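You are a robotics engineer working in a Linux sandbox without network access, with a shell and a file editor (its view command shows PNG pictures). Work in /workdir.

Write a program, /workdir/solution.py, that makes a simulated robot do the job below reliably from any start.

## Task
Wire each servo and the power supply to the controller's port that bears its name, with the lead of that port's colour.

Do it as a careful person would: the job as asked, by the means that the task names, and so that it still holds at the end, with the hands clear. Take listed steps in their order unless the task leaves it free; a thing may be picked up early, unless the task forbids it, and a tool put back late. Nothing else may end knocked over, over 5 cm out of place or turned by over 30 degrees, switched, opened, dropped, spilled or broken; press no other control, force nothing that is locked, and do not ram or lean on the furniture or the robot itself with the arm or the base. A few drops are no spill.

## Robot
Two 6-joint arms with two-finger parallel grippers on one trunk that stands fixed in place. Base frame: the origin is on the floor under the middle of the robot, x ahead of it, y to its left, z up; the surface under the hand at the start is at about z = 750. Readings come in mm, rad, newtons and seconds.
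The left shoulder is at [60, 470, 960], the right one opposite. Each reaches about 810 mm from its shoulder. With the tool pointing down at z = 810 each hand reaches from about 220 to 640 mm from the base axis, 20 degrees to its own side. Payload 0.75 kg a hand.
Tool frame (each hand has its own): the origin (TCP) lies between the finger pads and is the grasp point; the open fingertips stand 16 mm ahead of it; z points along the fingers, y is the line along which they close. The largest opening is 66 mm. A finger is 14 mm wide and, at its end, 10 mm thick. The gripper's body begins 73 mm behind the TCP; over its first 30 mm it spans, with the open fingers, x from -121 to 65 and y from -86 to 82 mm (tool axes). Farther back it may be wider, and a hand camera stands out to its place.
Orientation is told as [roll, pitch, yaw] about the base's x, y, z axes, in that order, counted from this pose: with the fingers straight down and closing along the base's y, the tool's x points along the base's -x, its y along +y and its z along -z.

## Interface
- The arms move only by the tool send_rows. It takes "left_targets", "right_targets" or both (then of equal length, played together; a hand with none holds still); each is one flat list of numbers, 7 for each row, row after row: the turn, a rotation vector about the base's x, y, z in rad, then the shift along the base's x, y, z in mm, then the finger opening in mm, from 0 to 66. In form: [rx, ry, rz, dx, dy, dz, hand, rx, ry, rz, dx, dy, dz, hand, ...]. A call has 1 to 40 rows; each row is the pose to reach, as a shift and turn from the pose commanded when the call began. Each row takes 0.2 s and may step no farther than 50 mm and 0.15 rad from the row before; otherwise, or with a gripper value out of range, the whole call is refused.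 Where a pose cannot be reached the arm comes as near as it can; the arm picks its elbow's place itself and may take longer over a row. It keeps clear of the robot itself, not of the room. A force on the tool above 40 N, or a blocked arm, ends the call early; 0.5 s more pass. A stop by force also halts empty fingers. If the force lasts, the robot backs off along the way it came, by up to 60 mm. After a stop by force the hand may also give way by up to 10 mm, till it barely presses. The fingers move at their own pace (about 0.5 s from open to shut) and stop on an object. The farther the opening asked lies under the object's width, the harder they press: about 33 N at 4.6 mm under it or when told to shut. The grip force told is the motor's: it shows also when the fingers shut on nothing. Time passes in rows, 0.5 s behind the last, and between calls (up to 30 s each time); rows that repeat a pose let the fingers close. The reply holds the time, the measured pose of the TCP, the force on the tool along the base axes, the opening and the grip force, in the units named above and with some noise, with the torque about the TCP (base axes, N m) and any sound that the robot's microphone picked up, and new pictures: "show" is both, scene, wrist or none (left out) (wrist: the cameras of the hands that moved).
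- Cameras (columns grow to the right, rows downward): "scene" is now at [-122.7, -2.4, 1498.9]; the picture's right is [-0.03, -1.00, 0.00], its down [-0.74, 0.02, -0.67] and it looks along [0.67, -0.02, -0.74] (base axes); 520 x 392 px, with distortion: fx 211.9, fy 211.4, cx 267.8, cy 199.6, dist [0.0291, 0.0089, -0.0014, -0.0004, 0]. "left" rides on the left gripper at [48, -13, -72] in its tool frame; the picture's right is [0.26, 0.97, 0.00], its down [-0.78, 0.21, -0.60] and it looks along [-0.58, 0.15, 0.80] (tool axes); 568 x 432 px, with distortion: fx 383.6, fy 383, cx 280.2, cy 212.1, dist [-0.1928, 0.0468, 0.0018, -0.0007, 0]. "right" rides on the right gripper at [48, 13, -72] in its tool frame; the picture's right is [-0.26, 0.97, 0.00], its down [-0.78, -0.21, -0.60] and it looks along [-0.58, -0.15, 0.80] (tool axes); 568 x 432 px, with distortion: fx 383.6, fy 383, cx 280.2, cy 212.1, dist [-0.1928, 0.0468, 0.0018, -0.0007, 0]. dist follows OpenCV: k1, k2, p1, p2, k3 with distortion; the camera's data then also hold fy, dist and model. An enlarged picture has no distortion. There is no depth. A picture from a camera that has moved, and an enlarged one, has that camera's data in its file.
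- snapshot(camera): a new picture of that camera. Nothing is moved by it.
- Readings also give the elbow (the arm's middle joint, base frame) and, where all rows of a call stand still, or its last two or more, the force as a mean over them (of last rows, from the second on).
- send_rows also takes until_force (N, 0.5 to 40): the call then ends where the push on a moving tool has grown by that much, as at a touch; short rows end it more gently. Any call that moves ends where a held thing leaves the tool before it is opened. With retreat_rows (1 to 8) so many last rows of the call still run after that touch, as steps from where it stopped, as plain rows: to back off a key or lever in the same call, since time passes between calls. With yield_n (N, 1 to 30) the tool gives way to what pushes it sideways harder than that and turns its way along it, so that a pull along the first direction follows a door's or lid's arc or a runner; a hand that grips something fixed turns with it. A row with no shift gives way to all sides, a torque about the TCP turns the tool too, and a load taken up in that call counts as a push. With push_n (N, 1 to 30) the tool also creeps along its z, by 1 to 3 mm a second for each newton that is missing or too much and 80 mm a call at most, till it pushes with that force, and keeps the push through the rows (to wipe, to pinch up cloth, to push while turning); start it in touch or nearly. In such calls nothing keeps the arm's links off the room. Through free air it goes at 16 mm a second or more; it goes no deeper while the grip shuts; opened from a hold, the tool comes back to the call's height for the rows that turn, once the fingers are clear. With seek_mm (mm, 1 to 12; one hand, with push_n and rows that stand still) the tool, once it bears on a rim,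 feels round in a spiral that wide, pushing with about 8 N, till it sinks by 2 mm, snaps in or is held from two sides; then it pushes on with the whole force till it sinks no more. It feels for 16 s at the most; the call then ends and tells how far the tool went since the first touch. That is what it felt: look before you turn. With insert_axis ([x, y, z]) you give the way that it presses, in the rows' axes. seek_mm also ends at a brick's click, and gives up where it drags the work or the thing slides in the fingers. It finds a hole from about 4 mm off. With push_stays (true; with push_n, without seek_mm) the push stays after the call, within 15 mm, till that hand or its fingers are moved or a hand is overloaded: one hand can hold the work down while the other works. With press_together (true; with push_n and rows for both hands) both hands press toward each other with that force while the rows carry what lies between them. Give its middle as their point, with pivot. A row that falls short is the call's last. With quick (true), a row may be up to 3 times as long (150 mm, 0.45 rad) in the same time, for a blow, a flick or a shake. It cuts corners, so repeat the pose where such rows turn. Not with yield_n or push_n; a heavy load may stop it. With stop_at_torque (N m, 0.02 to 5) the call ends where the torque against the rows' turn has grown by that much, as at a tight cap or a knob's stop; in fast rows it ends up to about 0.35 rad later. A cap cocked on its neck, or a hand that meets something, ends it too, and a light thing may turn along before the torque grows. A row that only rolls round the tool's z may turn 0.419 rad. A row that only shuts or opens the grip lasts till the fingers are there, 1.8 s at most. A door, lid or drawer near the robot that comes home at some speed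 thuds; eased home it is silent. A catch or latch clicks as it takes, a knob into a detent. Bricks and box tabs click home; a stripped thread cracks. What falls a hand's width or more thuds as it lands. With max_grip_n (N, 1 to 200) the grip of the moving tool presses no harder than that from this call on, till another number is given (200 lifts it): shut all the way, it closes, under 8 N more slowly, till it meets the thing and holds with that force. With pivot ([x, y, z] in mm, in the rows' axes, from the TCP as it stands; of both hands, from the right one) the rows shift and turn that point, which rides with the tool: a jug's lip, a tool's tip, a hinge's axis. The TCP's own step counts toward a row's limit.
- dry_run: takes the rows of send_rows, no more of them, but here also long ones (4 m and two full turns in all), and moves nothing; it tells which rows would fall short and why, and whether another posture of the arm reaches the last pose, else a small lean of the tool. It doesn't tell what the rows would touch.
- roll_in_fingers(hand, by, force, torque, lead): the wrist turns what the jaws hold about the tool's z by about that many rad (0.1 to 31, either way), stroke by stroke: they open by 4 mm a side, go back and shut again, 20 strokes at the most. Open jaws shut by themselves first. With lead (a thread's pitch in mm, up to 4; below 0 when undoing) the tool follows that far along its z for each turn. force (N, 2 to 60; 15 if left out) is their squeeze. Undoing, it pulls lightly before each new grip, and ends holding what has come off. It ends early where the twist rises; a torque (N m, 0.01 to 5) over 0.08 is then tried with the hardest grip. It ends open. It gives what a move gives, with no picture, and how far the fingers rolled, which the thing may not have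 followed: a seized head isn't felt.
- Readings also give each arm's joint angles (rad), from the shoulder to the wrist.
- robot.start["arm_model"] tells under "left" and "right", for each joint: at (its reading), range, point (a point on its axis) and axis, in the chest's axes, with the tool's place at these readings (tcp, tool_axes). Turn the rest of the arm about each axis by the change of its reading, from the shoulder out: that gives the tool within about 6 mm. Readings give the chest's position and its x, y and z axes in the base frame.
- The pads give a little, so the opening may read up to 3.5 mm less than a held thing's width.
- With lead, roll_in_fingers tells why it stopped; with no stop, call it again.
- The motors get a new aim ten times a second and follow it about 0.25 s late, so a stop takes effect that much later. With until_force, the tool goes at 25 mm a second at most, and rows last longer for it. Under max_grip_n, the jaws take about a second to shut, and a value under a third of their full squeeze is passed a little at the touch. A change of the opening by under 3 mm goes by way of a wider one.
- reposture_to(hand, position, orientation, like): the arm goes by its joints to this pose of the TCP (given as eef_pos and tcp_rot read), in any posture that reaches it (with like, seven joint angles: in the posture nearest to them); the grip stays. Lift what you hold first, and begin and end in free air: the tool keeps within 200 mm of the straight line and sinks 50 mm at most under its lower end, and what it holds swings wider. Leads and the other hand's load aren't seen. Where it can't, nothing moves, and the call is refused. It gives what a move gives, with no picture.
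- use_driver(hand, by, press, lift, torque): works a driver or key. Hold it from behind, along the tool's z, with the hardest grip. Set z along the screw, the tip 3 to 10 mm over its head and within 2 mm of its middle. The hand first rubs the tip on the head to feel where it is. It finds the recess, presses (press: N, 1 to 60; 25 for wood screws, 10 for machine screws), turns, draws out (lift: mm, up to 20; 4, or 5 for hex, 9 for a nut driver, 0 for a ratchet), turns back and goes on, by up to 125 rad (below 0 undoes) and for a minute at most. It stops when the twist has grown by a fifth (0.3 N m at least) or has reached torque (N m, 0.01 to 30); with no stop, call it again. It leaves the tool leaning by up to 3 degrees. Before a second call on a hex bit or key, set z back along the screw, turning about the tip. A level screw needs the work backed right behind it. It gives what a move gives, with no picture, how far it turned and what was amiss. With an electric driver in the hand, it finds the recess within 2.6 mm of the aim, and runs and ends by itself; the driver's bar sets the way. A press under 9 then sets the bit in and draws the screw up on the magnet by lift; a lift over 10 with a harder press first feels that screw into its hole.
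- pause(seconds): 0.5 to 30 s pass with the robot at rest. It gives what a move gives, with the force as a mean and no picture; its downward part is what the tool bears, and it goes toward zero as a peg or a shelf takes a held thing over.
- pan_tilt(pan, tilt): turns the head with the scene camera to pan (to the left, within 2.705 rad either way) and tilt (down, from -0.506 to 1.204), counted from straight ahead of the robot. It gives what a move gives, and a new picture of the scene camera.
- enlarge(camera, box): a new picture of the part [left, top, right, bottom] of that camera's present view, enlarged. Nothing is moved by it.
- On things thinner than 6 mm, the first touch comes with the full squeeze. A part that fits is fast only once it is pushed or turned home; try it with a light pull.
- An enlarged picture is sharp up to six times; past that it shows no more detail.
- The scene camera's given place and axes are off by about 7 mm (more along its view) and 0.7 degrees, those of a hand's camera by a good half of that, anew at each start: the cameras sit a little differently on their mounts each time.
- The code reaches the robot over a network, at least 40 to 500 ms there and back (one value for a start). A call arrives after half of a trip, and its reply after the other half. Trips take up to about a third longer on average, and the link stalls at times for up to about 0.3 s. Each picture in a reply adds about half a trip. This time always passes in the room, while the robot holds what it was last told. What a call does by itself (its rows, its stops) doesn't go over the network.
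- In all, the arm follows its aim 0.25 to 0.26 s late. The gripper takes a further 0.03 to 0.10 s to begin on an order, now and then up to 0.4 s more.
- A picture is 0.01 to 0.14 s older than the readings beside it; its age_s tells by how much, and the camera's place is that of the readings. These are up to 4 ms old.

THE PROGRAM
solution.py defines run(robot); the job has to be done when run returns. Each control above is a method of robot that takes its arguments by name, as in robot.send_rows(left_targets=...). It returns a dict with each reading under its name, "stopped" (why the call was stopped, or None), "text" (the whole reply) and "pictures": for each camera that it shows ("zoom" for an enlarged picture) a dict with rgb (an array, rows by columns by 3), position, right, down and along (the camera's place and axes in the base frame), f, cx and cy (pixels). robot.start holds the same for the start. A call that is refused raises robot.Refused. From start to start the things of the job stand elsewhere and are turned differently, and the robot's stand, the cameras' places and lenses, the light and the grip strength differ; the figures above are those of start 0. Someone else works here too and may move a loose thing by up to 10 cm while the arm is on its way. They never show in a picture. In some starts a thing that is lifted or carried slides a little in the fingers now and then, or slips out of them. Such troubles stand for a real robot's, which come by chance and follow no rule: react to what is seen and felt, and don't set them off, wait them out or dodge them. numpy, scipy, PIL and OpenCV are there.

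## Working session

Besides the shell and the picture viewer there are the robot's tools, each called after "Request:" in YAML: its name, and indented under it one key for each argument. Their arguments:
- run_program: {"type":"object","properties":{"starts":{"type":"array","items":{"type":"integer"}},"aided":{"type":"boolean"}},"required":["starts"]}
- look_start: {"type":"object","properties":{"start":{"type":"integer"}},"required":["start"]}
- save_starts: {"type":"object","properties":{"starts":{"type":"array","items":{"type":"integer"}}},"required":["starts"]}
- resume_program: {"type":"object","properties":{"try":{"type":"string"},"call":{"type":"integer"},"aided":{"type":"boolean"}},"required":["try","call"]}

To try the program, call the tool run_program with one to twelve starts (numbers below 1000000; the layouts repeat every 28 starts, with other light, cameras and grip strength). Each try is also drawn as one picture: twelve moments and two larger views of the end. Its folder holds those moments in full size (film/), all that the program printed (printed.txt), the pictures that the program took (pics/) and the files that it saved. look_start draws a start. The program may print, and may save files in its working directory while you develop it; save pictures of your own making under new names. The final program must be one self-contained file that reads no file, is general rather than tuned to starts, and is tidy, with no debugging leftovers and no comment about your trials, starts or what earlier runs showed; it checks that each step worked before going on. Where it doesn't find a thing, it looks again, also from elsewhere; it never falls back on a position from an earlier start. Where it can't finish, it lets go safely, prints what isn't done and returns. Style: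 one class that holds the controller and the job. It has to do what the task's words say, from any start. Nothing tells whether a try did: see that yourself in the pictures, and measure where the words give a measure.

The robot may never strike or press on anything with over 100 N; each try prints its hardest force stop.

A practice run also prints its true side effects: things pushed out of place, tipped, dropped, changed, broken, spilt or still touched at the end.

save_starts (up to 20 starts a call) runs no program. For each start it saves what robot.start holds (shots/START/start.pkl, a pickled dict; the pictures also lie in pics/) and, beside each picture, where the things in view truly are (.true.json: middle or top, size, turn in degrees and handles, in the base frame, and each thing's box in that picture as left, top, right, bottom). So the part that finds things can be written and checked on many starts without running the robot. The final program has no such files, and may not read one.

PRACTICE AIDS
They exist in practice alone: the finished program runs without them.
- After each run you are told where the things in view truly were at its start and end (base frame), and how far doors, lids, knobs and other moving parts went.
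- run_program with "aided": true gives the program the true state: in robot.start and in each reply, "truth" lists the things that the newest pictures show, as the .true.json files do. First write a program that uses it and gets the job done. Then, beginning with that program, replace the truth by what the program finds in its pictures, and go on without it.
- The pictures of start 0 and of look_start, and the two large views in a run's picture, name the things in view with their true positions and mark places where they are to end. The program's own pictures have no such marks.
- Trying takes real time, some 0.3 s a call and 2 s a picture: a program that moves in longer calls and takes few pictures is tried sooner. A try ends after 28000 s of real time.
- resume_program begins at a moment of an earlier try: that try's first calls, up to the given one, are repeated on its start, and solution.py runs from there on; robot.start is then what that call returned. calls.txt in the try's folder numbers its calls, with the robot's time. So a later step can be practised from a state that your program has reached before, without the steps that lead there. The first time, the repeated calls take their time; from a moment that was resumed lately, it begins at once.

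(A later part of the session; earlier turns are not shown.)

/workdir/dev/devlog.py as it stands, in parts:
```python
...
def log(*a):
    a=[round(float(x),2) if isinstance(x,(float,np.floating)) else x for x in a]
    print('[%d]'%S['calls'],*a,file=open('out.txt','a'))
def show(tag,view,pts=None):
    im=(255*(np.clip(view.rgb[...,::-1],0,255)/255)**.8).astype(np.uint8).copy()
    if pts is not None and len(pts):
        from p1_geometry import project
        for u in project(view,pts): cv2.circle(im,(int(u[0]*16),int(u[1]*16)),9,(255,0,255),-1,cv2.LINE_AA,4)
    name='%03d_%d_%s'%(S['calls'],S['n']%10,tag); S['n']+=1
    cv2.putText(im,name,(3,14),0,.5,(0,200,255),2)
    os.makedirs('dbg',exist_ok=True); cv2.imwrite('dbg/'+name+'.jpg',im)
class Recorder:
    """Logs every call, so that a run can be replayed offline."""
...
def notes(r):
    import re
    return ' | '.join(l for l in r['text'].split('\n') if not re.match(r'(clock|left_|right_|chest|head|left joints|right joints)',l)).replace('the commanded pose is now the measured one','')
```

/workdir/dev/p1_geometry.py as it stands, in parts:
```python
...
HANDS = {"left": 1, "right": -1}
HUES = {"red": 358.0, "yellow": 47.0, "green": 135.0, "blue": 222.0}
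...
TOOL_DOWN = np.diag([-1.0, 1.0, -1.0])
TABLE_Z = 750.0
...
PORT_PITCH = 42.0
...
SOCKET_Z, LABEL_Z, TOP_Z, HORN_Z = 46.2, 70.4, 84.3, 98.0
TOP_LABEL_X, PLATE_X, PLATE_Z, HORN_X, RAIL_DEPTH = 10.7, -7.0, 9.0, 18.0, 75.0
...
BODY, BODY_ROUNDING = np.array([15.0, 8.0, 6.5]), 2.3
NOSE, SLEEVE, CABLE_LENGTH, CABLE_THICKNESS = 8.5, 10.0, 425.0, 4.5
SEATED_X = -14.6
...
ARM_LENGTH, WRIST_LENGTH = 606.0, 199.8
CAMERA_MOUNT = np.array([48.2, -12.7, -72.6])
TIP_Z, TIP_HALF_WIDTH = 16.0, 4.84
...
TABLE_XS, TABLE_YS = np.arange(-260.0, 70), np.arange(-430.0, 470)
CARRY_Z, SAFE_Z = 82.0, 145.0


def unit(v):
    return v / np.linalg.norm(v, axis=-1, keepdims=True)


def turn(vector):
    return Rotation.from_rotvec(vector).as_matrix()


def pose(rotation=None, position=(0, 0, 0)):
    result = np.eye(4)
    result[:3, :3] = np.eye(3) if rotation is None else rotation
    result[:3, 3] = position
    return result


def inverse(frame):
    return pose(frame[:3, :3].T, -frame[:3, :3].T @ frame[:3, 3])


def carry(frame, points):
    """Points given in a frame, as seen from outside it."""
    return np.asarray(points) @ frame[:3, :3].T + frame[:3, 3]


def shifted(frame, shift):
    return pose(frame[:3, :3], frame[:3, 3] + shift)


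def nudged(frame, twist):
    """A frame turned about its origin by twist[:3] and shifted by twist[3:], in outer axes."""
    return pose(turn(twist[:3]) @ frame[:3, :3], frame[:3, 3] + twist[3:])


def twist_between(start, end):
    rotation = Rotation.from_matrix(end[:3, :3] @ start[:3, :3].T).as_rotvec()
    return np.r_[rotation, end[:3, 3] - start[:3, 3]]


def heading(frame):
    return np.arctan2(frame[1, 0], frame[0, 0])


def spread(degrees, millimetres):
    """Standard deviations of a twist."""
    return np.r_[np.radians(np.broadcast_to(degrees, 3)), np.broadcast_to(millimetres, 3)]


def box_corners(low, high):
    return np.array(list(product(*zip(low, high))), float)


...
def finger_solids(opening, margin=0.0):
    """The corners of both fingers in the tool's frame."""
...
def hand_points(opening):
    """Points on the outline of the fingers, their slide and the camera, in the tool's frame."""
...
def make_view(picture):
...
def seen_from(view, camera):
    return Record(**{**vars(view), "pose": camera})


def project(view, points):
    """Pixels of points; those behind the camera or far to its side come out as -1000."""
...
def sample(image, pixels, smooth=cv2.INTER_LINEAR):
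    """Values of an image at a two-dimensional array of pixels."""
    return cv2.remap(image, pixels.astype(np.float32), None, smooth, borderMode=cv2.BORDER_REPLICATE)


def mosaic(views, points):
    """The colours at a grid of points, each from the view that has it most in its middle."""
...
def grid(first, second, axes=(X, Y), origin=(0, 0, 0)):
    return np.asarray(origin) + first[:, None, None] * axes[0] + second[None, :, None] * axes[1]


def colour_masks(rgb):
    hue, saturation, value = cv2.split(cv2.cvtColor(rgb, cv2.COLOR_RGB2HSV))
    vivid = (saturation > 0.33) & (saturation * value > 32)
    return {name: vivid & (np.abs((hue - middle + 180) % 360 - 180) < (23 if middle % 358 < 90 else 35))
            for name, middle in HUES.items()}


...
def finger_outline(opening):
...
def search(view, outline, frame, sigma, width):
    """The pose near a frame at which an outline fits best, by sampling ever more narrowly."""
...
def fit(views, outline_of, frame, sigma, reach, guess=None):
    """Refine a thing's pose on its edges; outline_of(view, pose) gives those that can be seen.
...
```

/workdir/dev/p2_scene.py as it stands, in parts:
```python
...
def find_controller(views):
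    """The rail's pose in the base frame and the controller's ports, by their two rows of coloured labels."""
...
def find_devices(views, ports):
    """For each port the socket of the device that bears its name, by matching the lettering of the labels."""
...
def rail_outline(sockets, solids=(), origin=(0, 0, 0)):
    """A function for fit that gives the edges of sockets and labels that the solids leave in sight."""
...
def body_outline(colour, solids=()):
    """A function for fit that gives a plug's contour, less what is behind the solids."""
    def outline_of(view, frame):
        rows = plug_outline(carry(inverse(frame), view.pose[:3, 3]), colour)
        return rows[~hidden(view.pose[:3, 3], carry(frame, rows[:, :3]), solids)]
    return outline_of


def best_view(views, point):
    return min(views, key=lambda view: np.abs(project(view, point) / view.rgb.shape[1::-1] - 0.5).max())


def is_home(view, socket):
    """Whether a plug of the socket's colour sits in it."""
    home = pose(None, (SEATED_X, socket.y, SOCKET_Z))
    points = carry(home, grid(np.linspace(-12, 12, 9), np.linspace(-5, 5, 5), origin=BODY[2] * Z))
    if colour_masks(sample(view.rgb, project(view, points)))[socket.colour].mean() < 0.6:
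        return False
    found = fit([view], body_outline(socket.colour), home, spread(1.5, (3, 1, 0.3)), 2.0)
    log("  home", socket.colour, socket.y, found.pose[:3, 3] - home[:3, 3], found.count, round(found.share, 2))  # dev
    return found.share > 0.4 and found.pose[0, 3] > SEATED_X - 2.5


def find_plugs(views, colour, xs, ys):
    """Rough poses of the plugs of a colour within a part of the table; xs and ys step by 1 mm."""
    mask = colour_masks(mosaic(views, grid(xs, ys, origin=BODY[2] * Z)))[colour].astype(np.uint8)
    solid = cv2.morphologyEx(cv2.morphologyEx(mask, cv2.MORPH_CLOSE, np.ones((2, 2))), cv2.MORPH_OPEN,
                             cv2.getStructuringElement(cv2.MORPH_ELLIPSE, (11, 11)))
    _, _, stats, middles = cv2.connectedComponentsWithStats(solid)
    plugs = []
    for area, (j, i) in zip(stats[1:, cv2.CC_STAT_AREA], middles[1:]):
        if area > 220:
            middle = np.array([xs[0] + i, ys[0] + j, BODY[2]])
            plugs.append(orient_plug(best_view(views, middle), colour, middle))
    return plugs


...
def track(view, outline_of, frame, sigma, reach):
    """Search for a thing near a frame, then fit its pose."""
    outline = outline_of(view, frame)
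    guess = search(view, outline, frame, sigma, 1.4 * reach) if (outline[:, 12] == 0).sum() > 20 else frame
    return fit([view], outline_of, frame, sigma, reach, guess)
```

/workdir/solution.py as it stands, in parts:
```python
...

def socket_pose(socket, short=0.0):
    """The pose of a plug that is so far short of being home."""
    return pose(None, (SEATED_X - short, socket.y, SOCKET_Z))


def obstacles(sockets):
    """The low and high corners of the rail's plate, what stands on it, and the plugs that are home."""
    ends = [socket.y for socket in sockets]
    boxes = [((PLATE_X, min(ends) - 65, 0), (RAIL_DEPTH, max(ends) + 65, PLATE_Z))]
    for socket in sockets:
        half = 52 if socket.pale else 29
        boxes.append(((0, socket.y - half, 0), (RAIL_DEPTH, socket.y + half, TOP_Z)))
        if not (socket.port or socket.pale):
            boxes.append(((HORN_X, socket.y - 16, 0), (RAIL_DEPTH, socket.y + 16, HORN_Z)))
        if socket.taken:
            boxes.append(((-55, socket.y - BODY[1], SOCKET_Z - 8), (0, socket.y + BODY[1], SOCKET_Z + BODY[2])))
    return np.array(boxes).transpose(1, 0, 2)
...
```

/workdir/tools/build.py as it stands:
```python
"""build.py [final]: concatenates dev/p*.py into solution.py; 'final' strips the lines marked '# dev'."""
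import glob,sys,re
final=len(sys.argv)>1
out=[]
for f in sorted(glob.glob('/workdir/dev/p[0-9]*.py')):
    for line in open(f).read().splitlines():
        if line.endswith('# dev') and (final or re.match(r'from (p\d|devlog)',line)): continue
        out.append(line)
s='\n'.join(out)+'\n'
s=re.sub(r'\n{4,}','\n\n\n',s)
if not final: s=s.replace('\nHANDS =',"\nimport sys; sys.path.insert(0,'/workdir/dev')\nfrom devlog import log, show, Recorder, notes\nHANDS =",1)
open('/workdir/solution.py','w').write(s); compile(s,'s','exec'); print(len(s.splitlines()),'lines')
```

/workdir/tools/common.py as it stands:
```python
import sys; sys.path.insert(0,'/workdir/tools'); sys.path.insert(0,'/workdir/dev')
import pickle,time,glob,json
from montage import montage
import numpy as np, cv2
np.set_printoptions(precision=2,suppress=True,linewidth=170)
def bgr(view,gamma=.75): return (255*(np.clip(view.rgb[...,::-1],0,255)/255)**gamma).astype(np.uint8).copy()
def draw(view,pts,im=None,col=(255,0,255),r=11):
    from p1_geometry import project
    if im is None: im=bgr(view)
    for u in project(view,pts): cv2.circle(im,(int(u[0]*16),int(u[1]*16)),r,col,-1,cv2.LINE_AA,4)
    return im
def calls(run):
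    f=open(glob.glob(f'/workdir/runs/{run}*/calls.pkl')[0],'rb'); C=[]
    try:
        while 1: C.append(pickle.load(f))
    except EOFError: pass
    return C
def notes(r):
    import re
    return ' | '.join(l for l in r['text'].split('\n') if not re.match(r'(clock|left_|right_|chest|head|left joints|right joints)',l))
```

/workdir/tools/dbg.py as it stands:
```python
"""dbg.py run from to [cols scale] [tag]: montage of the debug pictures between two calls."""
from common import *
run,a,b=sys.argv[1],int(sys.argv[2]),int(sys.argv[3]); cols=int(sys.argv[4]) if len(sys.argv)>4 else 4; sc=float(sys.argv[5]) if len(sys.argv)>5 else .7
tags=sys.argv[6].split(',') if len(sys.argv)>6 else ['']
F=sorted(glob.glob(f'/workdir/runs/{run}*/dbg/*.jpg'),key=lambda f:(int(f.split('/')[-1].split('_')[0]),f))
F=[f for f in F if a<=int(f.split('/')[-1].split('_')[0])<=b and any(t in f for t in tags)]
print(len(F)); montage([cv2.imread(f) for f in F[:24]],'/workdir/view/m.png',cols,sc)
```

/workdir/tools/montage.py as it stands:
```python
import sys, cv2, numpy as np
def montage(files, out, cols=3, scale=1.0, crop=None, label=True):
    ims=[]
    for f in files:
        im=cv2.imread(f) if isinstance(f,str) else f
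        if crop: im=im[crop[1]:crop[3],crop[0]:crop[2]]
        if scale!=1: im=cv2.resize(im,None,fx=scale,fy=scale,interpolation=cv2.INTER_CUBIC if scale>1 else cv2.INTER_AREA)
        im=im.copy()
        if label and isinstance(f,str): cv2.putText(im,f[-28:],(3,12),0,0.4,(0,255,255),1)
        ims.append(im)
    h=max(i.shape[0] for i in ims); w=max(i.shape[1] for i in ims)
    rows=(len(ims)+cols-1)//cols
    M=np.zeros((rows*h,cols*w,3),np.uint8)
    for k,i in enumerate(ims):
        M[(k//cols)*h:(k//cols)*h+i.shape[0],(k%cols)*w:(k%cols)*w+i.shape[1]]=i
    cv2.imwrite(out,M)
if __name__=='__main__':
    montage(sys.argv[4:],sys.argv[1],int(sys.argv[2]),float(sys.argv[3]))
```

Request:
run_program:
  starts: [0]

```text
start 0: the program ran to its end; ended at 286 s after 209 calls; force stops 0; side effects: none; picture: runs/011_start0/film.png
truly, at the start (base frame, mm): green lead middle [318.0, -58.0, 753.0]; green plug middle [324.0, 177.0, 756.0], turned -1.0 degrees; green plug middle [314.0, -292.0, 756.0], turned 179.0 degrees; red lead middle [379.0, -30.0, 753.0]; red plug middle [370.0, 204.0, 756.0], turned 2.0 degrees; red plug middle [387.0, -265.0, 756.0], turned -178.0 degrees; yellow lead middle [265.0, 65.0, 754.0]; yellow plug middle [289.0, 278.0, 756.0], turned -41.0 degrees; yellow plug middle [288.0, -161.0, 756.0], turned 168.0 degrees; blue lead middle [287.0, 61.0, 753.0]; blue plug middle [334.0, 290.0, 756.0], turned -14.0 degrees; blue plug middle [244.0, -169.0, 756.0], turned 170.0 degrees; flat brush middle [620.0, 115.0, 754.0], turned -2.0 degrees; liner brush middle [615.0, 50.0, 753.0], turned 3.0 degrees; fat round brush middle [620.0, -15.0, 754.0], turned -1.0 degrees; small canvas panel middle [633.0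, -238.0, 755.0], turned -92.0 degrees
truly, at the end (base frame, mm): green lead middle [300.0, -51.0, 753.0]; green plug middle [325.0, 180.0, 756.0], turned -9.0 degrees; green plug middle [324.0, -281.0, 756.0], turned -171.0 degrees; red lead middle [379.0, -30.0, 753.0]; red plug middle [370.0, 204.0, 756.0], turned 2.0 degrees; red plug middle [387.0, -265.0, 756.0], turned -178.0 degrees; yellow lead middle [250.0, 60.0, 754.0]; yellow plug middle [289.0, 281.0, 756.0], turned -35.0 degrees; yellow plug middle [287.0, -169.0, 756.0], turned -165.0 degrees; blue lead middle [280.0, 64.0, 754.0]; blue plug middle [335.0, 292.0, 756.0], turned -14.0 degrees; blue plug middle [243.0, -167.0, 756.0], turned 176.0 degrees; flat brush middle [620.0, 115.0, 754.0], turned -2.0 degrees; fat round brush middle [620.0, -15.0, 754.0], turned -1.0 degrees
```

```bash
cd /workdir/runs/011_start0 && grep -A1 DRY out.txt | cut -c1-300 | head -30; grep "TEST\|TROUBLE\|closed\|held\|run_up\|near\|down\|NOTE" out.txt | cut -c1-150
```

```text
[9] DRY -350 -90 18 0 ['stopped', 'text', 'right hand would fall short', 'pictures'] right hand would fall short: row 21, 22, 23, 24, 25, 26, 27, 28, 29, 30, 31, 32, 33 (row 21: the arm would meet the robot's body; short by 5.0 mm and 0.0 rad; no clear posture reaches the last pose from here)
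[10] DRY -350 0 18 0 ['stopped', 'text', 'right hand would fall short', 'pictures'] right hand would fall short: row 19, 20, 21, 22, 23, 24, 25, 26, 27, 28, 29, 30, 31, 32, 33 (row 19: the arm would meet the robot's body; short by 7.0 mm and 0.0 rad; no clear posture reaches the last pose from here)
[11] DRY -200 -90 18 0 ['stopped', 'text', 'right hand would fall short', 'pictures'] right hand would fall short: row 21, 22, 23, 24, 25, 26, 27, 28, 29, 30, 31, 32, 33 (row 21: the arm would meet the robot's body; short by 5.0 mm and 0.0 rad; no clear posture reaches the last pose from here)
[12] DRY -200 -90 18 10 ['stopped', 'text', 'right hand would fall short', 'pictures'] right hand would fall short: row 17, 18, 19, 20, 21, 22, 23, 24, 25, 26, 27, 28, 29, 30, 31, 32, 33 (row 17: the arm would meet the robot's body; short by 7.0 mm and 0.0 rad; no clear posture reaches the last pose
[13] DRY -200 -90 18 -10 ['stopped', 'text', 'right hand would fall short', 'pictures'] right hand would fall short: row 26, 27, 28, 29, 30, 31, 32, 33 (row 26: the arm would meet the robot's body; short by 8.0 mm and 0.0 rad; no clear posture reaches the last pose from here)
[14] DRY -200 -90 0 0 ['stopped', 'text', 'right hand would fall short', 'pictures'] right hand would fall short: row 24, 25, 26, 27, 28, 29, 30, 31, 32, 33 (row 24: the arm would meet the robot's body; short by 5.0 mm and 0.0 rad; no clear posture reaches the last pose from here)
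[15] DRY -200 -60 18 0 ['stopped', 'text', 'right hand would fall short', 'pictures'] right hand would fall short: row 19, 20, 21, 22, 23, 24, 25, 26, 27, 28, 29, 30, 31, 32, 33 (row 19: the arm would meet the robot's body; short by 7.0 mm and 0.0 rad; no clear posture reaches the last pose from her
[16] DRY -200 -120 18 0 ['stopped', 'text', 'right hand would fall short', 'pictures'] right hand would fall short: row 20, 21, 22, 23, 24, 25, 26, 27, 28, 29, 30, 31, 32, 33 (row 20: joint 6 at its end (1 is at the shoulder); short by 7.0 mm and 0.017 rad; no clear posture reaches the last pose fro
[17] DRY -200 0 18 0 ['stopped', 'text', 'right hand would fall short', 'pictures'] right hand would fall short: row 19, 20, 21, 22, 23, 24, 25, 26, 27, 28, 29, 30, 31, 32, 33 (row 19: the arm would meet the robot's body; short by 7.0 mm and 0.0 rad; no clear posture reaches the last pose from here)
[18] DRY -200 0 0 0 ['stopped', 'text', 'right hand would fall short', 'pictures'] right hand would fall short: row 31, 32, 33 (row 31: the arm would meet the robot's body; short by 6.0 mm and 0.0 rad; no clear posture reaches the last pose from here; it does with the tool turned by [0.0, 0.524, 0.0
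[19] DRY -200 90 18 0 ['stopped', 'text', 'right hand would fall short', 'pictures'] right hand would fall short: row 22, 23, 24, 25, 26, 27, 28, 29, 30, 31, 32, 33 (row 22: the arm would meet the robot's body; short by 7.0 mm and 0.0 rad; no clear posture reaches the last pose from here)
[20] DRY -50 -90 18 0 ['stopped', 'text', 'right hand would fall short', 'pictures'] right hand would fall short: row 21, 22, 23, 24, 25, 26, 27, 28, 29, 30, 31, 32, 33 (row 21: the arm would meet the robot's body; short by 5.0 mm and 0.0 rad; no clear posture reaches the last pose from here)
[21] DRY -50 0 18 0 ['stopped', 'text', 'right hand would fall short', 'pictures'] right hand would fall short: row 19, 20, 21, 22, 23, 24, 25, 26, 27, 28, 29, 30, 31, 32, 33 (row 19: the arm would meet the robot's body; short by 7.0 mm and 0.0 rad; no clear posture reaches the last pose from here)
[23]    go left [-95.  60. 125.] n 0 miss [ 0.   0.6  0.1  1.7 -4.6  2.9] F [-4.1, 5.1, 0.2]
[44] TEST 0 0
[50]    run_up left [-103.3  162.9   32.3] n 1 miss [ 0.6  0.   0.   0.6  0.5 -0.8] F [0.9, -0.3, 3.0]
[53]    near [-0.1 -0.1 -0.4 -0.1 -0.5 -0.9]
[54]    down [-0.2 -0.1 -0.1 -0.1  0.5 -1.6]
[55]   closed 15.0 33.1 before [ 1.   0.1 14.2] [ 1.  17.6 -0.1]
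[59]   held [ 1.1  0.2 13.6] [-0.6 17.3 -1. ] 32 1.0 at [-103.2  158.7   34.2] w 15.0
[62]   held [ 1.1  0.2 13.6] [-0.6 17.5 -1. ] 32 1.0 at [-102.9  158.3   34.8] w 15.0
[68] TEST 12 0
[75]    run_up left [-107.2  162.7   33.8] n 2 miss [ 0.2 -0.1  0.2 -0.1 -0.8  0.5] F [0.2, -1.0, 2.1]
[78]    near [-0.3 -0.  -0.   0.8  0.1  1. ]
[79]    down [ 0.2  0.   0.5  1.   1.7 -1.2]
[80]   closed 15.5 32.9 before [ 0.6 -0.7 17.2] [13.1 16.5  0.3]
[84]   held [ 0.9  0.6 17.3] [ 1.7 16.3 -0.9] 29 0.81 at [-107.8  159.5   32. ] w 14.9
[87]   held [ 0.8  0.6 17.4] [ 3.5 15.9 -0.3] 35 1.0 at [-107.4  158.9   32.7] w 14.8
[93] TEST 20 0
[96]    NOTE: left hand out of reach, approached as far as the arm can: row 1 (row 1: joint 6 at its end (1 is at the shoulder); short by 5.0 mm and 0
[100]    NOTE: left hand out of reach, approached as far as the arm can: row 2 (row 2: joint 6 at its end (1 is at the shoulder); short by 6.0 mm and 
[100] TROUBLE the hand did not get where it was sent
[102] TEST 0 -15
[109]    run_up left [-101.5  164.8   31.2] n 2 miss [-0.2 -0.   0.1  0.7  0.1 -0.8] F [0.3, -1.1, 2.3]
[112]    near [ 0.1  0.  -0.1 -0.1  0.2  0.2]
[113]    down [ 0.2  0.1  0.1 -0.1  1.3 -2.4]
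[114]   closed 14.7 32.5 before [ 0.4 -0.1 15.2] [ 5.9 15.5 15.7]
[118]   held [-0.4  0.4 14.2] [ 0.2 16.1 -0.9] 31 1.0 at [-101.9  163.8   34.3] w 14.7
[121]   held [-0.2  0.3 13.8] [ 0.3 16.7 -0.8] 31 1.0 at [-101.4  162.9   35.6] w 14.7
[127] TEST 0 -30
[136]    run_up left [-102.   162.3   32.1] n 4 miss [ 0.2 -0.   0.1  0.6 -0.8 -0.1] F [0.6, -1.3, 2.5]
[139]    near [-0.  -0.2  0.2  1.1  0.2  0.7]
[140]    down [-0.  -0.2  0.2  0.6  0.9 -1.4]
[141]   closed 14.7 32.6 before [ 0.1 -1.1 14.3] [ 9.  15.4 31.4]
[145]   held [ 2.3  0.2 13.9] [-0.5 17.3 -0.1] 33 1.0 at [-103.7  159.3   33.5] w 14.7
[148]   held [ 2.5  0.1 13.7] [-0.6 17.3 -0.4] 33 1.0 at [-103.1  158.4   34.5] w 14.7
[154] TEST 12 -25
[164]    run_up left [-107.9  165.2   34.6] n 4 miss [ 0.3 -0.   0.1  0.1  1.3 -0.7] F [-0.7, 0.2, 2.0]
[167]    near [-0.1  0.1 -0.4  1.1  0.1  0.6]
[168]    down [-0.1  0.2  1.   0.9  2.3 -2. ]
[169]   closed 15.3 33.2 before [-0.  -0.1 17.9] [19.4 10.8 25.9]
[173]   held [-0.2  0.6 19.2] [ 1.9 12.6 -1.6] 29 0.78 at [-108.6  169.5   29.8] w 15.1
[176]   held [-0.4  0.6 19.6] [ 3.5 12.6 -0.9] 33 0.89 at [-108.   169.1   30. ] w 15.1
[182] TEST 0 -45
[188]    run_up left [-102.8  165.3   32.3] n 1 miss [ 0.  -0.2 -0.1  0.1  0.5 -0.5] F [-0.3, -1.4, 2.0]
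[191]    near [-0.3 -0.2  0.   0.1 -0.9 -0.1]
[192]    down [-0.3 -0.1  0.1  0.4  0.  -0.7]
[193]   closed 15.0 32.9 before [ 0.3 -1.7 13.4] [13.2 13.1 46.6]
[197]   held [-4.1  0.6  9.2] [-0.1 16.5 -1.4] 26 0.72 at [-102.3  166.9   41.4] w 15.0
[200]   held [-3.9  0.5  8.8] [-0.7 17.3 -1.4] 35 0.67 at [-102.5  165.9   42.7] w 15.0
```

```bash
cd /workdir && cat > tools/t11.py <<'E'
from common import *
from p2_scene import *
C=calls('010')
rail=pose(None,(428.4,20.1,745.4))
for a,b,col,ys in((213,217,'blue',165.6),(213,217,'green',-175.2),(490,494,'green',63),(490,494,'yellow',-279.6)):
    S=[make_view(r['pictures']['zoom']) for k,kw,r in C[a:b+1] if k=='enlarge']
    S=[seen_from(v,inverse(rail)@v.pose) for v in S]
    # hand views: given camera pose corrected by a rail fit
    def mk(y,c,port,pale=False): return Record(y=y,colour=c,port=port,round=c=='red',pale=pale,taken=True)
    SO=[mk(63,'green',1),mk(21,'red',1),mk(-21,'yellow',1),mk(-63,'blue',1),mk(275.6,'red',0,True),mk(165.6,'blue',0),mk(-175.2,'green',0),mk(-279.6,'yellow',0)]
    out=[]
    for i in range(b,b+8):
        k,kw,r=C[i]
        if k=='snapshot':
            h=kw['camera']; v=make_view(r['pictures'][h]); v.pose=inverse(rail)@v.pose
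            v.pose[:3,3]+=[3,11,-5] if h=='left' else [-5,11,3]
            f=track(v,rail_outline(SO,(),v.pose[:3,3]),pose(None,v.pose[:3,3]),spread(3,7),2.5)
            v.pose=inverse(f.pose@pose(None,-v.pose[:3,3]))@v.pose
            for x in range(-45,-150,-10):
                g=grid(np.arange(0,55,.5),np.arange(ys-90,ys+90,.5),(Z,Y),(x,0,0))
                m=colour_masks(mosaic(S,g))[col]&colour_masks(mosaic([v],g))[col]
                if m.any(): out.append((x,*g[m].mean(0)[1:].round(),int(m.sum())))
            print(col,ys,h,f.share,[tuple(int(q) for q in o) for o in out])
E
python3 tools/t11.py; python3 tools/dbg.py 010 40 620 3 0.6 survey
```

```text
blue 165.6 left 0.5114155251141552 [(-45, 167, 50, 89), (-55, 166, 50, 108), (-65, 166, 49, 108), (-75, 164, 46, 122), (-85, 161, 43, 121), (-95, 156, 39, 5)]
green -175.2 left 0.5114155251141552 []
green 63 right 0.5686746987951807 []
yellow -279.6 right 0.5686746987951807 []
10
```

View /workdir/view/m.png

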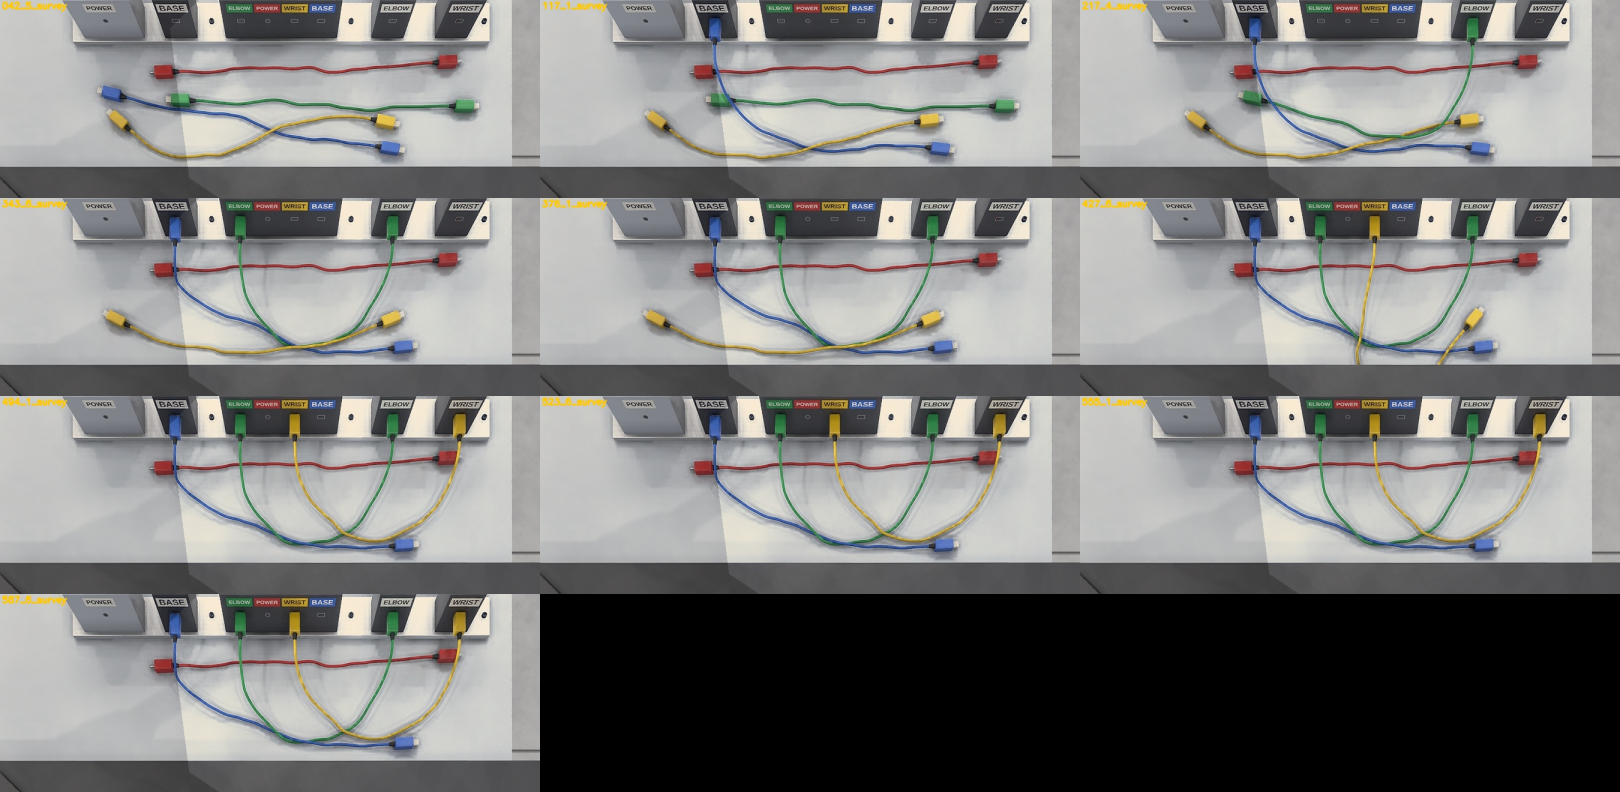

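```bash
cd /workdir && cat > dev/p3_arm.py <<'E'
from p2_scene import *  # dev


# The arms. Their readings are off the true pose by an error that depends on the posture; it is
# learnt, as a Gaussian process, from pictures of the rail.

def arm_lines(shoulder, tool):
    """A point on each joint's axis and the axis itself, for a tool pose reached with the elbow up."""
    wrist = tool[:3, 3] - WRIST_LENGTH * tool[:3, 2]
    span = wrist - shoulder
    across, fold = unit(np.cross(Z, span)), min(1.0, np.linalg.norm(span) / ARM_LENGTH)
    forearm = fold * unit(span) + np.sqrt(1 - fold ** 2) * np.cross(across, unit(span))
    return (np.array([shoulder, shoulder, wrist - ARM_LENGTH / 2 * forearm, wrist, wrist, wrist]),
            np.array([Z, across, across, forearm, unit(np.cross(forearm, tool[:3, 2])), tool[:3, 2]]))


def strain(shoulder, tool):
    """0 for a tool pose that an arm reaches with ease, over 1 for one that it should not try."""
    points, (_, across, _, forearm, hinge, fingers) = arm_lines(shoulder, tool)
    bend = np.arccos(forearm @ fingers)
    swing = np.arctan2(-tool[0, 1], tool[1, 1]) - np.arctan2(-across[0], across[1])
    roll = np.arctan2(hinge @ tool[:3, 0], hinge @ tool[:3, 1])
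    roll = swing + (roll - swing + np.pi) % (2 * np.pi) - np.pi
    return max(0.0, (np.linalg.norm(points[3] - shoulder) - 545) / 42, (0.65 - bend) / 0.3, (bend - 1.85) / 0.2,
               (abs(roll) - 2.6) / 0.3)


def posture_of(shoulder, tool):
    """A posture's place among others, and the tool's twists from likely joint offsets, sag and misplacements."""
    tcp, (points, axes) = tool[:3, 3], arm_lines(shoulder, tool)
    joints = np.r_[axes.T, np.cross(axes, tcp - points).T] * np.radians(1.5)
    levers = np.cross(axes, tcp - 100 * tool[:3, 2] - points)[:, 2] / [400, 400, 300, 100, 100, 100]
    rail = np.block([[np.eye(3), np.zeros((3, 3))], [np.cross(np.eye(3), tcp).T, np.eye(3)]])
    camera = np.kron(np.eye(2), tool[:3, :3])
    return Record(place=np.r_[tcp / 250, tool[:3, :3].ravel()],
                  causes=np.c_[joints, joints * levers, rail * spread((0.3, 0.3, 0.5), (8, 10, 2)), camera * spread(0.4, 3)])


def kinship(first, second):
    """The covariance of the errors in two lists of postures."""
    apart = np.array([a.place for a in first])[:, None] - np.array([b.place for b in second])
    return (np.vstack([a.causes for a in first]) @ np.vstack([b.causes for b in second]).T
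            + np.kron(np.exp(-(apart ** 2).sum(-1)), np.diag(spread(0.3, 1.0) ** 2)))


def expected_error(posture, lessons):
    """The error in a posture and its standard deviation; lessons are postures with a measured error."""
    own = kinship([posture], [posture])
    if not lessons:
        return np.zeros(6), np.sqrt(np.diag(own))
    link = kinship(lessons, [posture])
    gain = np.linalg.solve(kinship(lessons, lessons) + block_diag(*(lesson.noise for lesson in lessons)), link).T
    return gain @ np.concatenate([lesson.error for lesson in lessons]), np.sqrt(np.diag(own - gain @ link))


# Grips.

def gripping(pitch, lean=0.0, skew=0.0, along=2.0):
    """The tool's pose in a plug's frame. Angles are in degrees; with pitch the fingers point toward the nose."""
    rotation = Rotation.from_euler("ZXY", (skew, lean, -pitch), degrees=True).as_matrix() @ TOOL_DOWN
    return pose(rotation, turn(np.radians(skew) * Z) @ (along, 0, -3.2) - TIP_Z * rotation[:, 2])


@cache
def grips(pitches):
    """Ways to take a plug. A skewed grip turns the plug as it shuts; a high one stays above other cables."""
    result = []
    placings = [(0, along) for along in (2, -3, -7, 6)] + [(skew, 2) for skew in (15, -15, 30, -30, 45, -45)]
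    for pitch, lean, (skew, along), high in product(pitches, (0, 8, -8), placings, (False, True)):
        angle = np.radians(abs(skew))
        result.append(Record(pose=gripping(pitch, lean, skew, along), settled=gripping(pitch, 0, 0, along),
                             pitch=pitch, floor=CABLE_THICKNESS + 0.5 if high else 0.8,
                             opening=(2 * BODY[1] + 14 * np.sin(angle)) / np.cos(angle) + 9,
                             par=(pitch, lean, skew, along, high),  # dev
                             cost=abs(pitch - 18) / 40 + abs(lean) / 10 + (skew / 35) ** 2 + abs(skew) / 100
                             + abs(along - 2) / 15 + 0.8 * high))
    return result


@cache
def pinches():
    """Ways to take a piece of cable."""
    return [Record(pose=gripping(pitch, 0, skew, 0), pitch=pitch, floor=-0.5, opening=18 + abs(skew) / 4,
                   par=(pitch, 0, skew, "pinch"),  # dev
                   cost=abs(pitch) / 40 + (skew / 50) ** 2)
            for pitch, skew in product((0, 15, -15, 30), (0, 25, -25, 50, -50))]


def tool_for(place, grip):
    """The tool's pose for a grip on a thing, raised if need be to keep the fingertips above the grip's floor."""
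    tool = place @ grip.pose
    return shifted(tool, max(0.0, grip.floor - carry(tool, np.vstack(finger_solids(grip.opening)))[:, 2].min()) * Z)


def levelled(plug):
    """A plug's pose, laid level unless it is clearly tilted."""
    return pose(turn(heading(plug) * Z), plug[:3, 3]) if plug[2, 2] > np.cos(np.radians(6)) else plug


def squared(plug):
    """A plug's pose in the tool's frame once the fingers have shut on its sides."""
    up = unit(plug[:3, 2] * (1, 0, 1))
    return pose(np.c_[np.cross(Y, up), Y, up], plug[:3, 3] * (1, 0, 1))


def drawn_back(tool, distance):
    return shifted(tool, -distance * tool[:3, 2])


def obstacles(sockets):
    """The low and high corners of the rail's plate, what stands on it, and the plugs in the sockets."""
    ends = [socket.y for socket in sockets]
    boxes = [((PLATE_X, min(ends) - 65, 0), (RAIL_DEPTH, max(ends) + 65, PLATE_Z))]
    for socket in sockets:
        half = 52 if socket.pale else 29
        boxes.append(((0, socket.y - half, 0), (RAIL_DEPTH, socket.y + half, TOP_Z)))
        if not (socket.port or socket.pale):
            boxes.append(((HORN_X, socket.y - 16, 0), (RAIL_DEPTH, socket.y + 16, HORN_Z)))
        if socket.taken:
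            boxes.append(((-60, socket.y - BODY[1], SOCKET_Z - 8), (0, socket.y + BODY[1], SOCKET_Z + BODY[2])))
    return np.array(boxes).transpose(1, 0, 2)


def clearance(tool, opening, boxes):
    """How far the hand stays from the boxes."""
    points = carry(tool, hand_points(round(opening)))
    points = points[(points[:, 2] < HORN_Z + 10) & (points[:, 0] > -70), None]
    boxes = boxes[:, (boxes[0, :, 1] < tool[1, 3] + 130) & (boxes[1, :, 1] > tool[1, 3] - 130)]
    return np.sqrt(((points - np.clip(points, *boxes)) ** 2).sum(-1).min(initial=100.0))


def crowding(tool, grip, points):
    """How much of the leads is where the fingers come down and shut; raised cable counts for more."""
    x, y, z = carry(inverse(tool), points).T
    behind, slack = np.maximum(TIP_Z - z, 0), 1.5 + points[:, 2] / 6
    met = ((np.abs(x) < TIP_HALF_WIDTH + 0.3 * behind + slack) & (np.abs(y) < grip.opening / 2 + 0.47 * behind + slack)
           & (points[:, 2] + CABLE_THICKNESS / 2 > grip.floor))
    return (points[met, 2] + 8).sum() / 80
E
python3 - <<'E'
s=open('/workdir/dev/p2_scene.py').read()
i=s.index('def is_home'); j=s.index('def find_plugs(')
s=s[:i]+'''def socket_pose(socket, short=0.0):
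    """The pose of a plug that is so far short of being home."""
    return pose(None, (SEATED_X - short, socket.y, SOCKET_Z))


def shortfall(view, socket):
    """How far a plug in a socket is short of being home; None for an empty socket."""
    points = carry(socket_pose(socket), grid(np.linspace(-13, 7, 9), np.linspace(-5, 5, 5), origin=BODY[2] * Z))
    if colour_masks(sample(view.rgb, project(view, points)))[socket.colour].mean() < 0.7:
        return None
    found = track(view, body_outline(socket.colour), socket_pose(socket, 1.0), spread(1.5, (3, 1, 0.2)), 1.5)
    log("  home", socket.colour, socket.y, found.pose[:3, 3] - socket_pose(socket)[:3, 3], found.count, round(found.share, 2))  # dev
    return SEATED_X - found.pose[0, 3] if found.share > 0.5 else None


'''+s[j:]
s+='''

def lead_points(views, masks, colour, sockets):
    """Points on a lead. Its height is judged from how far it has come from a socket, as a cable droops."""
    i, j = np.nonzero(masks[colour][::2, ::2])
    flat = np.c_[TABLE_XS[2 * i], TABLE_YS[2 * j], np.full(len(i), CABLE_THICKNESS / 2)]
    ends = np.array([(SEATED_X - BODY[0] - SLEEVE, s.y) for s in sockets if s.colour == colour and s.taken])
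    points, eye = flat, views[0].pose[:3, 3]
    for _ in range(4 * bool(len(ends))):
        share = np.minimum(1, np.linalg.norm(points[:, None, :2] - ends, axis=-1).min(1) / DROOP_LENGTH)
        height = SOCKET_Z - (SOCKET_Z - flat[:, 2]) * share ** 2 * (3 - 2 * share)
        points = eye + (flat - eye) * ((height - eye[2]) / (flat[:, 2] - eye[2]))[:, None]
    return points[points[:, 0] < 30]


def cable_pieces(plug, points):
    """Poses along a plug's cable, 10 mm apart and heading toward the plug, for as long as it lies low."""
    place, pieces = carry(plug.pose, (-BODY[0] - SLEEVE, 0, 0)), []
    bearing = heading(plug.pose) + np.pi
    for _ in range(14):
        bearings = bearing + np.radians(np.arange(-35, 36, 5))
        ways = np.c_[np.cos(bearings), np.sin(bearings)]
        probes = place[:2] + ways[:, None] * np.array([5, 10, 15])[:, None]
        nearness = np.exp(-((probes[:, :, None] - points[:, :2]) ** 2).sum(-1) / 8).sum((1, 2))
        if nearness.max() < 1:
            break
        bearing, ahead = bearings[nearness.argmax()], probes[nearness.argmax(), 1]
        near = points[np.linalg.norm(points[:, :2] - ahead, axis=1) < 4]
        place = near.mean(0) if len(near) else np.r_[ahead, CABLE_THICKNESS / 2]
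        if place[2] > 8:
            break
        pieces.append(pose(turn((bearing + np.pi) * Z), (*place[:2], CABLE_THICKNESS / 2)))
    return pieces
'''
open('/workdir/dev/p2_scene.py','w').write(s)
s=open('/workdir/dev/p1_geometry.py').read()
s=s.replace('NOSE, SLEEVE, CABLE_LENGTH, CABLE_THICKNESS = 8.5, 10.0, 425.0, 4.5','NOSE, SLEEVE, CABLE_LENGTH, CABLE_THICKNESS, DROOP_LENGTH = 8.5, 10.0, 425.0, 4.5, 165.0')
open('/workdir/dev/p1_geometry.py','w').write(s)
E
cat > dev/p4_job.py <<'E'
from p3_arm import *  # dev
from devlog import log, show, Recorder, notes, K, angles  # dev


class Trouble(Exception):
    """A step did not work."""


class Wiring:
    """Controls the robot and does the job."""

    def __init__(self, robot):
        self.robot, self.reply = robot, robot.start
        self.scene, self.rail, self.head = make_view(robot.start["pictures"]["scene"]), np.eye(4), np.eye(4)
        self.sockets, self.loose, self.leads, self.tried = [], [], {}, []
        self.arms = {}
        for hand, side in HANDS.items():
            camera = inverse(self.reading(hand)) @ make_view(robot.start["pictures"][hand]).pose
            shoulder = np.add(robot.start["arm_model"][hand]["point"][1], robot.start["chest position"])
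            self.arms[hand] = Record(shoulder=shoulder, mount=pose(camera[:3, :3], CAMERA_MOUNT * (1, side, 1)),
                                     lessons=[], opening=66.0, held=None)

    # Where the hands are.

    def reading(self, hand):
        rotation = Rotation.from_euler("xyz", self.reply[hand + "_tcp_rot"]).as_matrix() @ TOOL_DOWN
        return inverse(self.rail) @ pose(rotation, self.reply[hand + "_eef_pos"])

    def width(self, hand):
        return self.reply[hand + "_grip_width"]

    def shoulder(self, hand):
        return carry(inverse(self.rail), self.arms[hand].shoulder)

    def error(self, hand, reading):
        return expected_error(posture_of(self.shoulder(hand), reading), self.arms[hand].lessons)

    def tool(self, hand):
        """The tool's true pose, as far as it is known."""
        return nudged(self.reading(hand), self.error(hand, self.reading(hand))[0])

    def way_to(self, hand, target):
        """The twist of the readings that brings the tool to a true pose."""
        reading = target
        for _ in range(2):
            reading = nudged(target, -self.error(hand, reading)[0])
        return twist_between(self.reading(hand), reading)

    def strain(self, hand, *tools):
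        lessons = self.arms[hand].lessons
        error = lessons[0].error if lessons else np.zeros(6)
        return max(strain(self.shoulder(hand), nudged(tool, -error)) for tool in tools)

    # Moving.

    def rows(self, hand, twists):
        rows = np.array(twists) @ np.kron(np.eye(2), self.rail[:3, :3].T)
        return {hand + "_targets": np.c_[rows, np.full(len(rows), self.arms[hand].opening)].ravel().tolist()}

    def can_pass(self, hand, tools):
        """Whether the robot's own check lets a hand pass through these poses."""
        text = self.robot.dry_run(**self.rows(hand, [self.way_to(hand, tool) for tool in tools]))["text"]
        if "fall short" in text: log("   dry:", text[:200])  # dev
        return "fall short: row" not in text

    def send(self, hand, twists, **options):
        arm = self.arms[hand]
        self.reply = self.robot.send_rows(**self.rows(hand, twists), **options)
        if notes(self.reply): log("   NOTE:", notes(self.reply)[:220], self.reply[hand + "_wrist_force"])  # dev
        if arm.held and self.width(hand) < 9:
            arm.held = None
            raise Trouble("a plug slipped out of the fingers")

    def shift(self, hand, twist):
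        distance = np.linalg.norm(twist[3:])
        count = int(max(np.linalg.norm(twist[:3]) / 0.09, distance / 28, np.sqrt(distance) / 1.2)) + 1
        share = np.arange(1, count + 1)[:, None] / count
        self.send(hand, share ** 2 * (3 - 2 * share) * twist)

    def go(self, hand, target, within=8.0):
        """Go straight to a pose, then make up for what the soft joints fall short."""
        self.shift(hand, self.way_to(hand, target))
        made_up = np.zeros(6)
        for attempt in range(6):
            miss = self.way_to(hand, target)
            made_up += miss
            if np.abs(miss / spread(within + 1, within)).max() < 1 or np.abs(made_up / spread(12, 8 + 4 * within)).max() > 1:
                break
            self.shift(hand, miss)
        miss = self.way_to(hand, target)
        log("   go", hand, target[:3, 3], "n", attempt, "miss", miss * K, "F", self.reply[hand + "_wrist_force"])  # dev
        if np.abs(miss / spread(within + 4, within + 4)).max() > 1:
            raise Trouble("the hand did not get where it was sent")

    def run_up(self, hand, target, way, within):
        """Reach a pose by the same run-up again and again, so that the joints' friction is the same each time."""
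        back, shares = np.r_[0, 0, 0, -way], np.array([0.15, 0.5, 0.85, 1.0])[:, None]
        for attempt in range(5):
            miss = self.way_to(hand, target)
            if attempt and np.abs(miss / spread(within + 0.5, within)).max() < 1:
                break
            if attempt and np.abs(miss / spread(8, 10)).max() > 1:
                raise Trouble("the hand did not get where it was sent")
            self.send(hand, np.r_[shares * (miss + back), [miss + back], miss + (1 - shares) * back])
        log("   run_up", hand, target[:3, 3], "n", attempt, "miss", self.way_to(hand, target) * K, "F", self.reply[hand + "_wrist_force"])  # dev

    def grip(self, hand, opening):
        self.arms[hand].opening = opening
        self.send(hand, np.zeros((3, 6)))

    def rise(self, hand):
        if self.tool(hand)[2, 3] < SAFE_Z - 15:
            self.shift(hand, np.r_[0, 0, 0, -10, 0, SAFE_Z - self.tool(hand)[2, 3]])

    def park(self, hand):
        """Take a hand out of the head's sight."""
        self.rise(hand)
        rest = inverse(self.rail) @ pose(TOOL_DOWN, (300, 460 * HANDS[hand], TABLE_Z + 260))
        self.shift(hand, twist_between(self.reading(hand), rest))

    # Looking with the head.

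    def zoom(self, low, high):
        """An enlarged view from the head of a box in the rail's frame."""
        to_rail = inverse(self.rail) @ self.head
        pixels = project(seen_from(self.scene, to_rail @ self.scene.pose), box_corners(low, high))
        size = np.array(self.scene.rgb.shape[1::-1])
        half = size * min(0.5, (np.ptp(pixels, axis=0) / size).max() / 2)
        middle = np.clip((pixels.min(0) + pixels.max(0)) / 2, half, size - half)
        box = np.r_[middle - half, middle + half].round().astype(int).tolist()
        view = make_view(self.robot.enlarge(camera="scene", box=box)["pictures"]["zoom"])
        return seen_from(view, to_rail @ view.pose)

    def find_rail(self):
        """Find the rail, the ports, and the device that bears each port's name."""
        for side in (0, 1, -1):
            self.reply = self.robot.pan_tilt(pan=0.35 * side, tilt=0.92)
            self.scene, self.rail = make_view(self.reply["pictures"]["scene"]), np.eye(4)
            rail, ports = find_controller([self.zoom((350, 200 * side - 300, TABLE_Z), (650, 200 * side + 300, TABLE_Z + TOP_Z))])
            if rail is None:
                continue
            self.rail = rail
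            views = [self.zoom((-20, y - 150, 0), (40, y + 150, TOP_Z)) for y in (0, -260, 260)]
            found = fit(views[:1], rail_outline(ports), np.eye(4), spread((0.7, 0.7, 3), 8), 3.5)
            devices = find_devices([seen_from(view, inverse(found.pose) @ view.pose) for view in views], ports)
            log("rail", rail[:3, 3], found.pose[:3, 3], found.count, found.share, [(d.colour, round(float(d.y), 1), d.pale) for d in devices])  # dev
            if found.share > 0.6 and devices:
                seen = rail @ fit(views, rail_outline(ports + devices), found.pose, spread(0.5, 3), 1.5).pose
                self.rail = pose(turn(heading(seen) * Z), (*seen[:2, 3], TABLE_Z))
                self.head, self.sockets = self.rail @ inverse(seen), ports + devices
                return
        raise Trouble("the controller and the named devices were not found")

    def survey(self):
        """See which sockets are taken, where the loose plugs are and how the leads lie."""
        views = [self.zoom((-250, y - 170, 0), (15, y + 170, 55)) for y in (-250, 20, 290)]
        for socket in self.sockets:
            socket.short = shortfall(best_view(views, socket_pose(socket)[:3, 3]), socket)
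            socket.taken = socket.short is not None
        masks = colour_masks(mosaic(views, grid(TABLE_XS, TABLE_YS, origin=CABLE_THICKNESS / 2 * Z)))
        self.leads = {colour: lead_points(views, masks, colour, self.sockets) for colour in HUES}
        self.loose = []
        for colour in HUES:
            plugs = [plug for plug in find_plugs(views, colour, TABLE_XS, TABLE_YS) if self.is_loose(plug)]
            for plug in sorted(plugs, key=lambda plug: -plug.score)[:len(self.free_sockets(colour))]:
                found = track(plug.view, body_outline(colour), plug.pose, spread((3, 3, 6), (3, 3, 1)), 1.5)
                if found.share > 0.5:
                    plug.pose = pose(turn(heading(found.pose) * Z), found.pose[:3, 3])
                self.loose.append(plug)
                log("  plug", colour, plug.pose[:3, 3], round(np.degrees(heading(plug.pose))), round(plug.score, 2), round(found.share, 2))  # dev
        show("survey", Record(rgb=mosaic(views, grid(TABLE_XS[::-1], TABLE_YS[::-1], origin=3 * Z))))  # dev

    def free_sockets(self, colour):
        return sorted((socket for socket in self.sockets if socket.colour == colour and not socket.taken),
                      key=lambda socket: socket.y)

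    def is_loose(self, plug):
        """Whether a patch of colour is neither a port's label nor a plug in a socket."""
        eye, place = plug.view.pose[:3, 3], plug.pose[:3, 3]
        x, y, _ = eye + (place - eye) * (SOCKET_Z - eye[2]) / (place[2] - eye[2])
        return not (any(socket.taken and socket.colour == plug.colour and np.hypot(x - SEATED_X, y - socket.y) < 16
                        for socket in self.sockets) or (place[0] > 25 and abs(y) < 2.2 * PORT_PITCH))

    # Looking with the hands.

    def look(self, hand):
        self.reply = self.robot.pause(seconds=0.5)
        view = make_view(self.robot.snapshot(camera=hand)["pictures"][hand])
        view.tool, view.opening = self.tool(hand), self.width(hand)
        view.pose = view.tool @ self.arms[hand].mount
        view.fingers = [carry(view.tool, solid) for solid in finger_solids(view.opening + 1, 0.8)]
        return view

    def learn(self, hand, view, sockets, solids=()):
        """Measure the hand's true pose against the labels and sockets in a view."""
        reading, tcp = self.reading(hand), view.tool[:3, 3]
        sigma = np.maximum(1.3 * self.error(hand, reading)[1], spread(0.5, 1.5))
        outline_of = rail_outline(sockets, [*view.fingers, *solids], tcp)
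        found = track(view, outline_of, pose(None, tcp), sigma, 2.5)
        true = inverse(found.pose @ pose(None, -tcp)) @ view.tool
        good = found.count > 15 and found.share > 0.6 and np.abs(twist_between(view.tool, true) / sigma).max() < 4
        log("  learn", hand, found.count, round(found.share, 2), twist_between(view.tool, true) * K, "sd", sigma * K, good)  # dev
        show("learn", view, carry(found.pose, outline_of(view, found.pose)[:, :3]))  # dev
        if good:
            noise = 4 * np.linalg.inv(found.information + np.diag(spread(20, 50) ** -2.0)) + np.diag(spread(0.1, 0.25) ** 2)
            self.arms[hand].lessons.append(Record(**vars(posture_of(self.shoulder(hand), reading)),
                                                  error=twist_between(reading, true), noise=noise))
        return good

    def calibrate(self, hand):
        """Find where the hand's camera sits from the fingers' outline, and the arm's error from the rail."""
        arm, side = self.arms[hand], HANDS[hand]
        stands = [pose(TOOL_DOWN, (-105, side * y, SAFE_Z - 20)) for y in np.arange(100, 440, 20)]
        for stand in [stand for stand in stands if self.strain(hand, stand) < 0.3][::3]:
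            self.go(hand, stand)
            views = []
            for opening in (36, 66):
                self.grip(hand, opening)
                views.append(seen_from(self.look(hand), arm.mount))
            guess = search(views[0], finger_outline(views[0].opening), np.eye(4), spread(0.3, 4), 2.0)
            found = fit(views, lambda view, _: finger_outline(view.opening), np.eye(4), spread(0.3, 4), 1.5, guess)
            log("fingers", hand, (inverse(found.pose) @ arm.mount)[:3, 3], found.count, found.share)  # dev
            show("fingers", views[0], carry(found.pose, finger_outline(views[0].opening)[:, :3]))  # dev
            if found.share > 0.6:
                arm.mount = inverse(found.pose) @ arm.mount
                if self.sight(hand, pose(None, (-70, side * 60, SAFE_Z - 30)) @ gripping(25)):
                    for yaw in (side * 60, -side * 60):
                        self.sight(hand, pose(turn(np.radians(yaw) * Z), (-90, side * 130, SAFE_Z - 25)) @ gripping(18))
                    return
        raise Trouble(f"the {hand} hand's camera could not be calibrated")

    def sight(self, hand, stand):
        """Look at the rail from a pose, to learn the arm's error there."""
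        while self.strain(hand, stand) > 0.8:
            stand = shifted(stand, 10 * unit(self.shoulder(hand) - stand[:3, 3]) * (1, 1, 0))
        self.arms[hand].opening = 66
        if self.tool(hand)[2, 3] > SAFE_Z + 30:
            self.go(hand, shifted(stand, (-15, 0, SAFE_Z - stand[2, 3])), 20)
        self.go(hand, stand)
        return self.learn(hand, self.look(hand), self.sockets)

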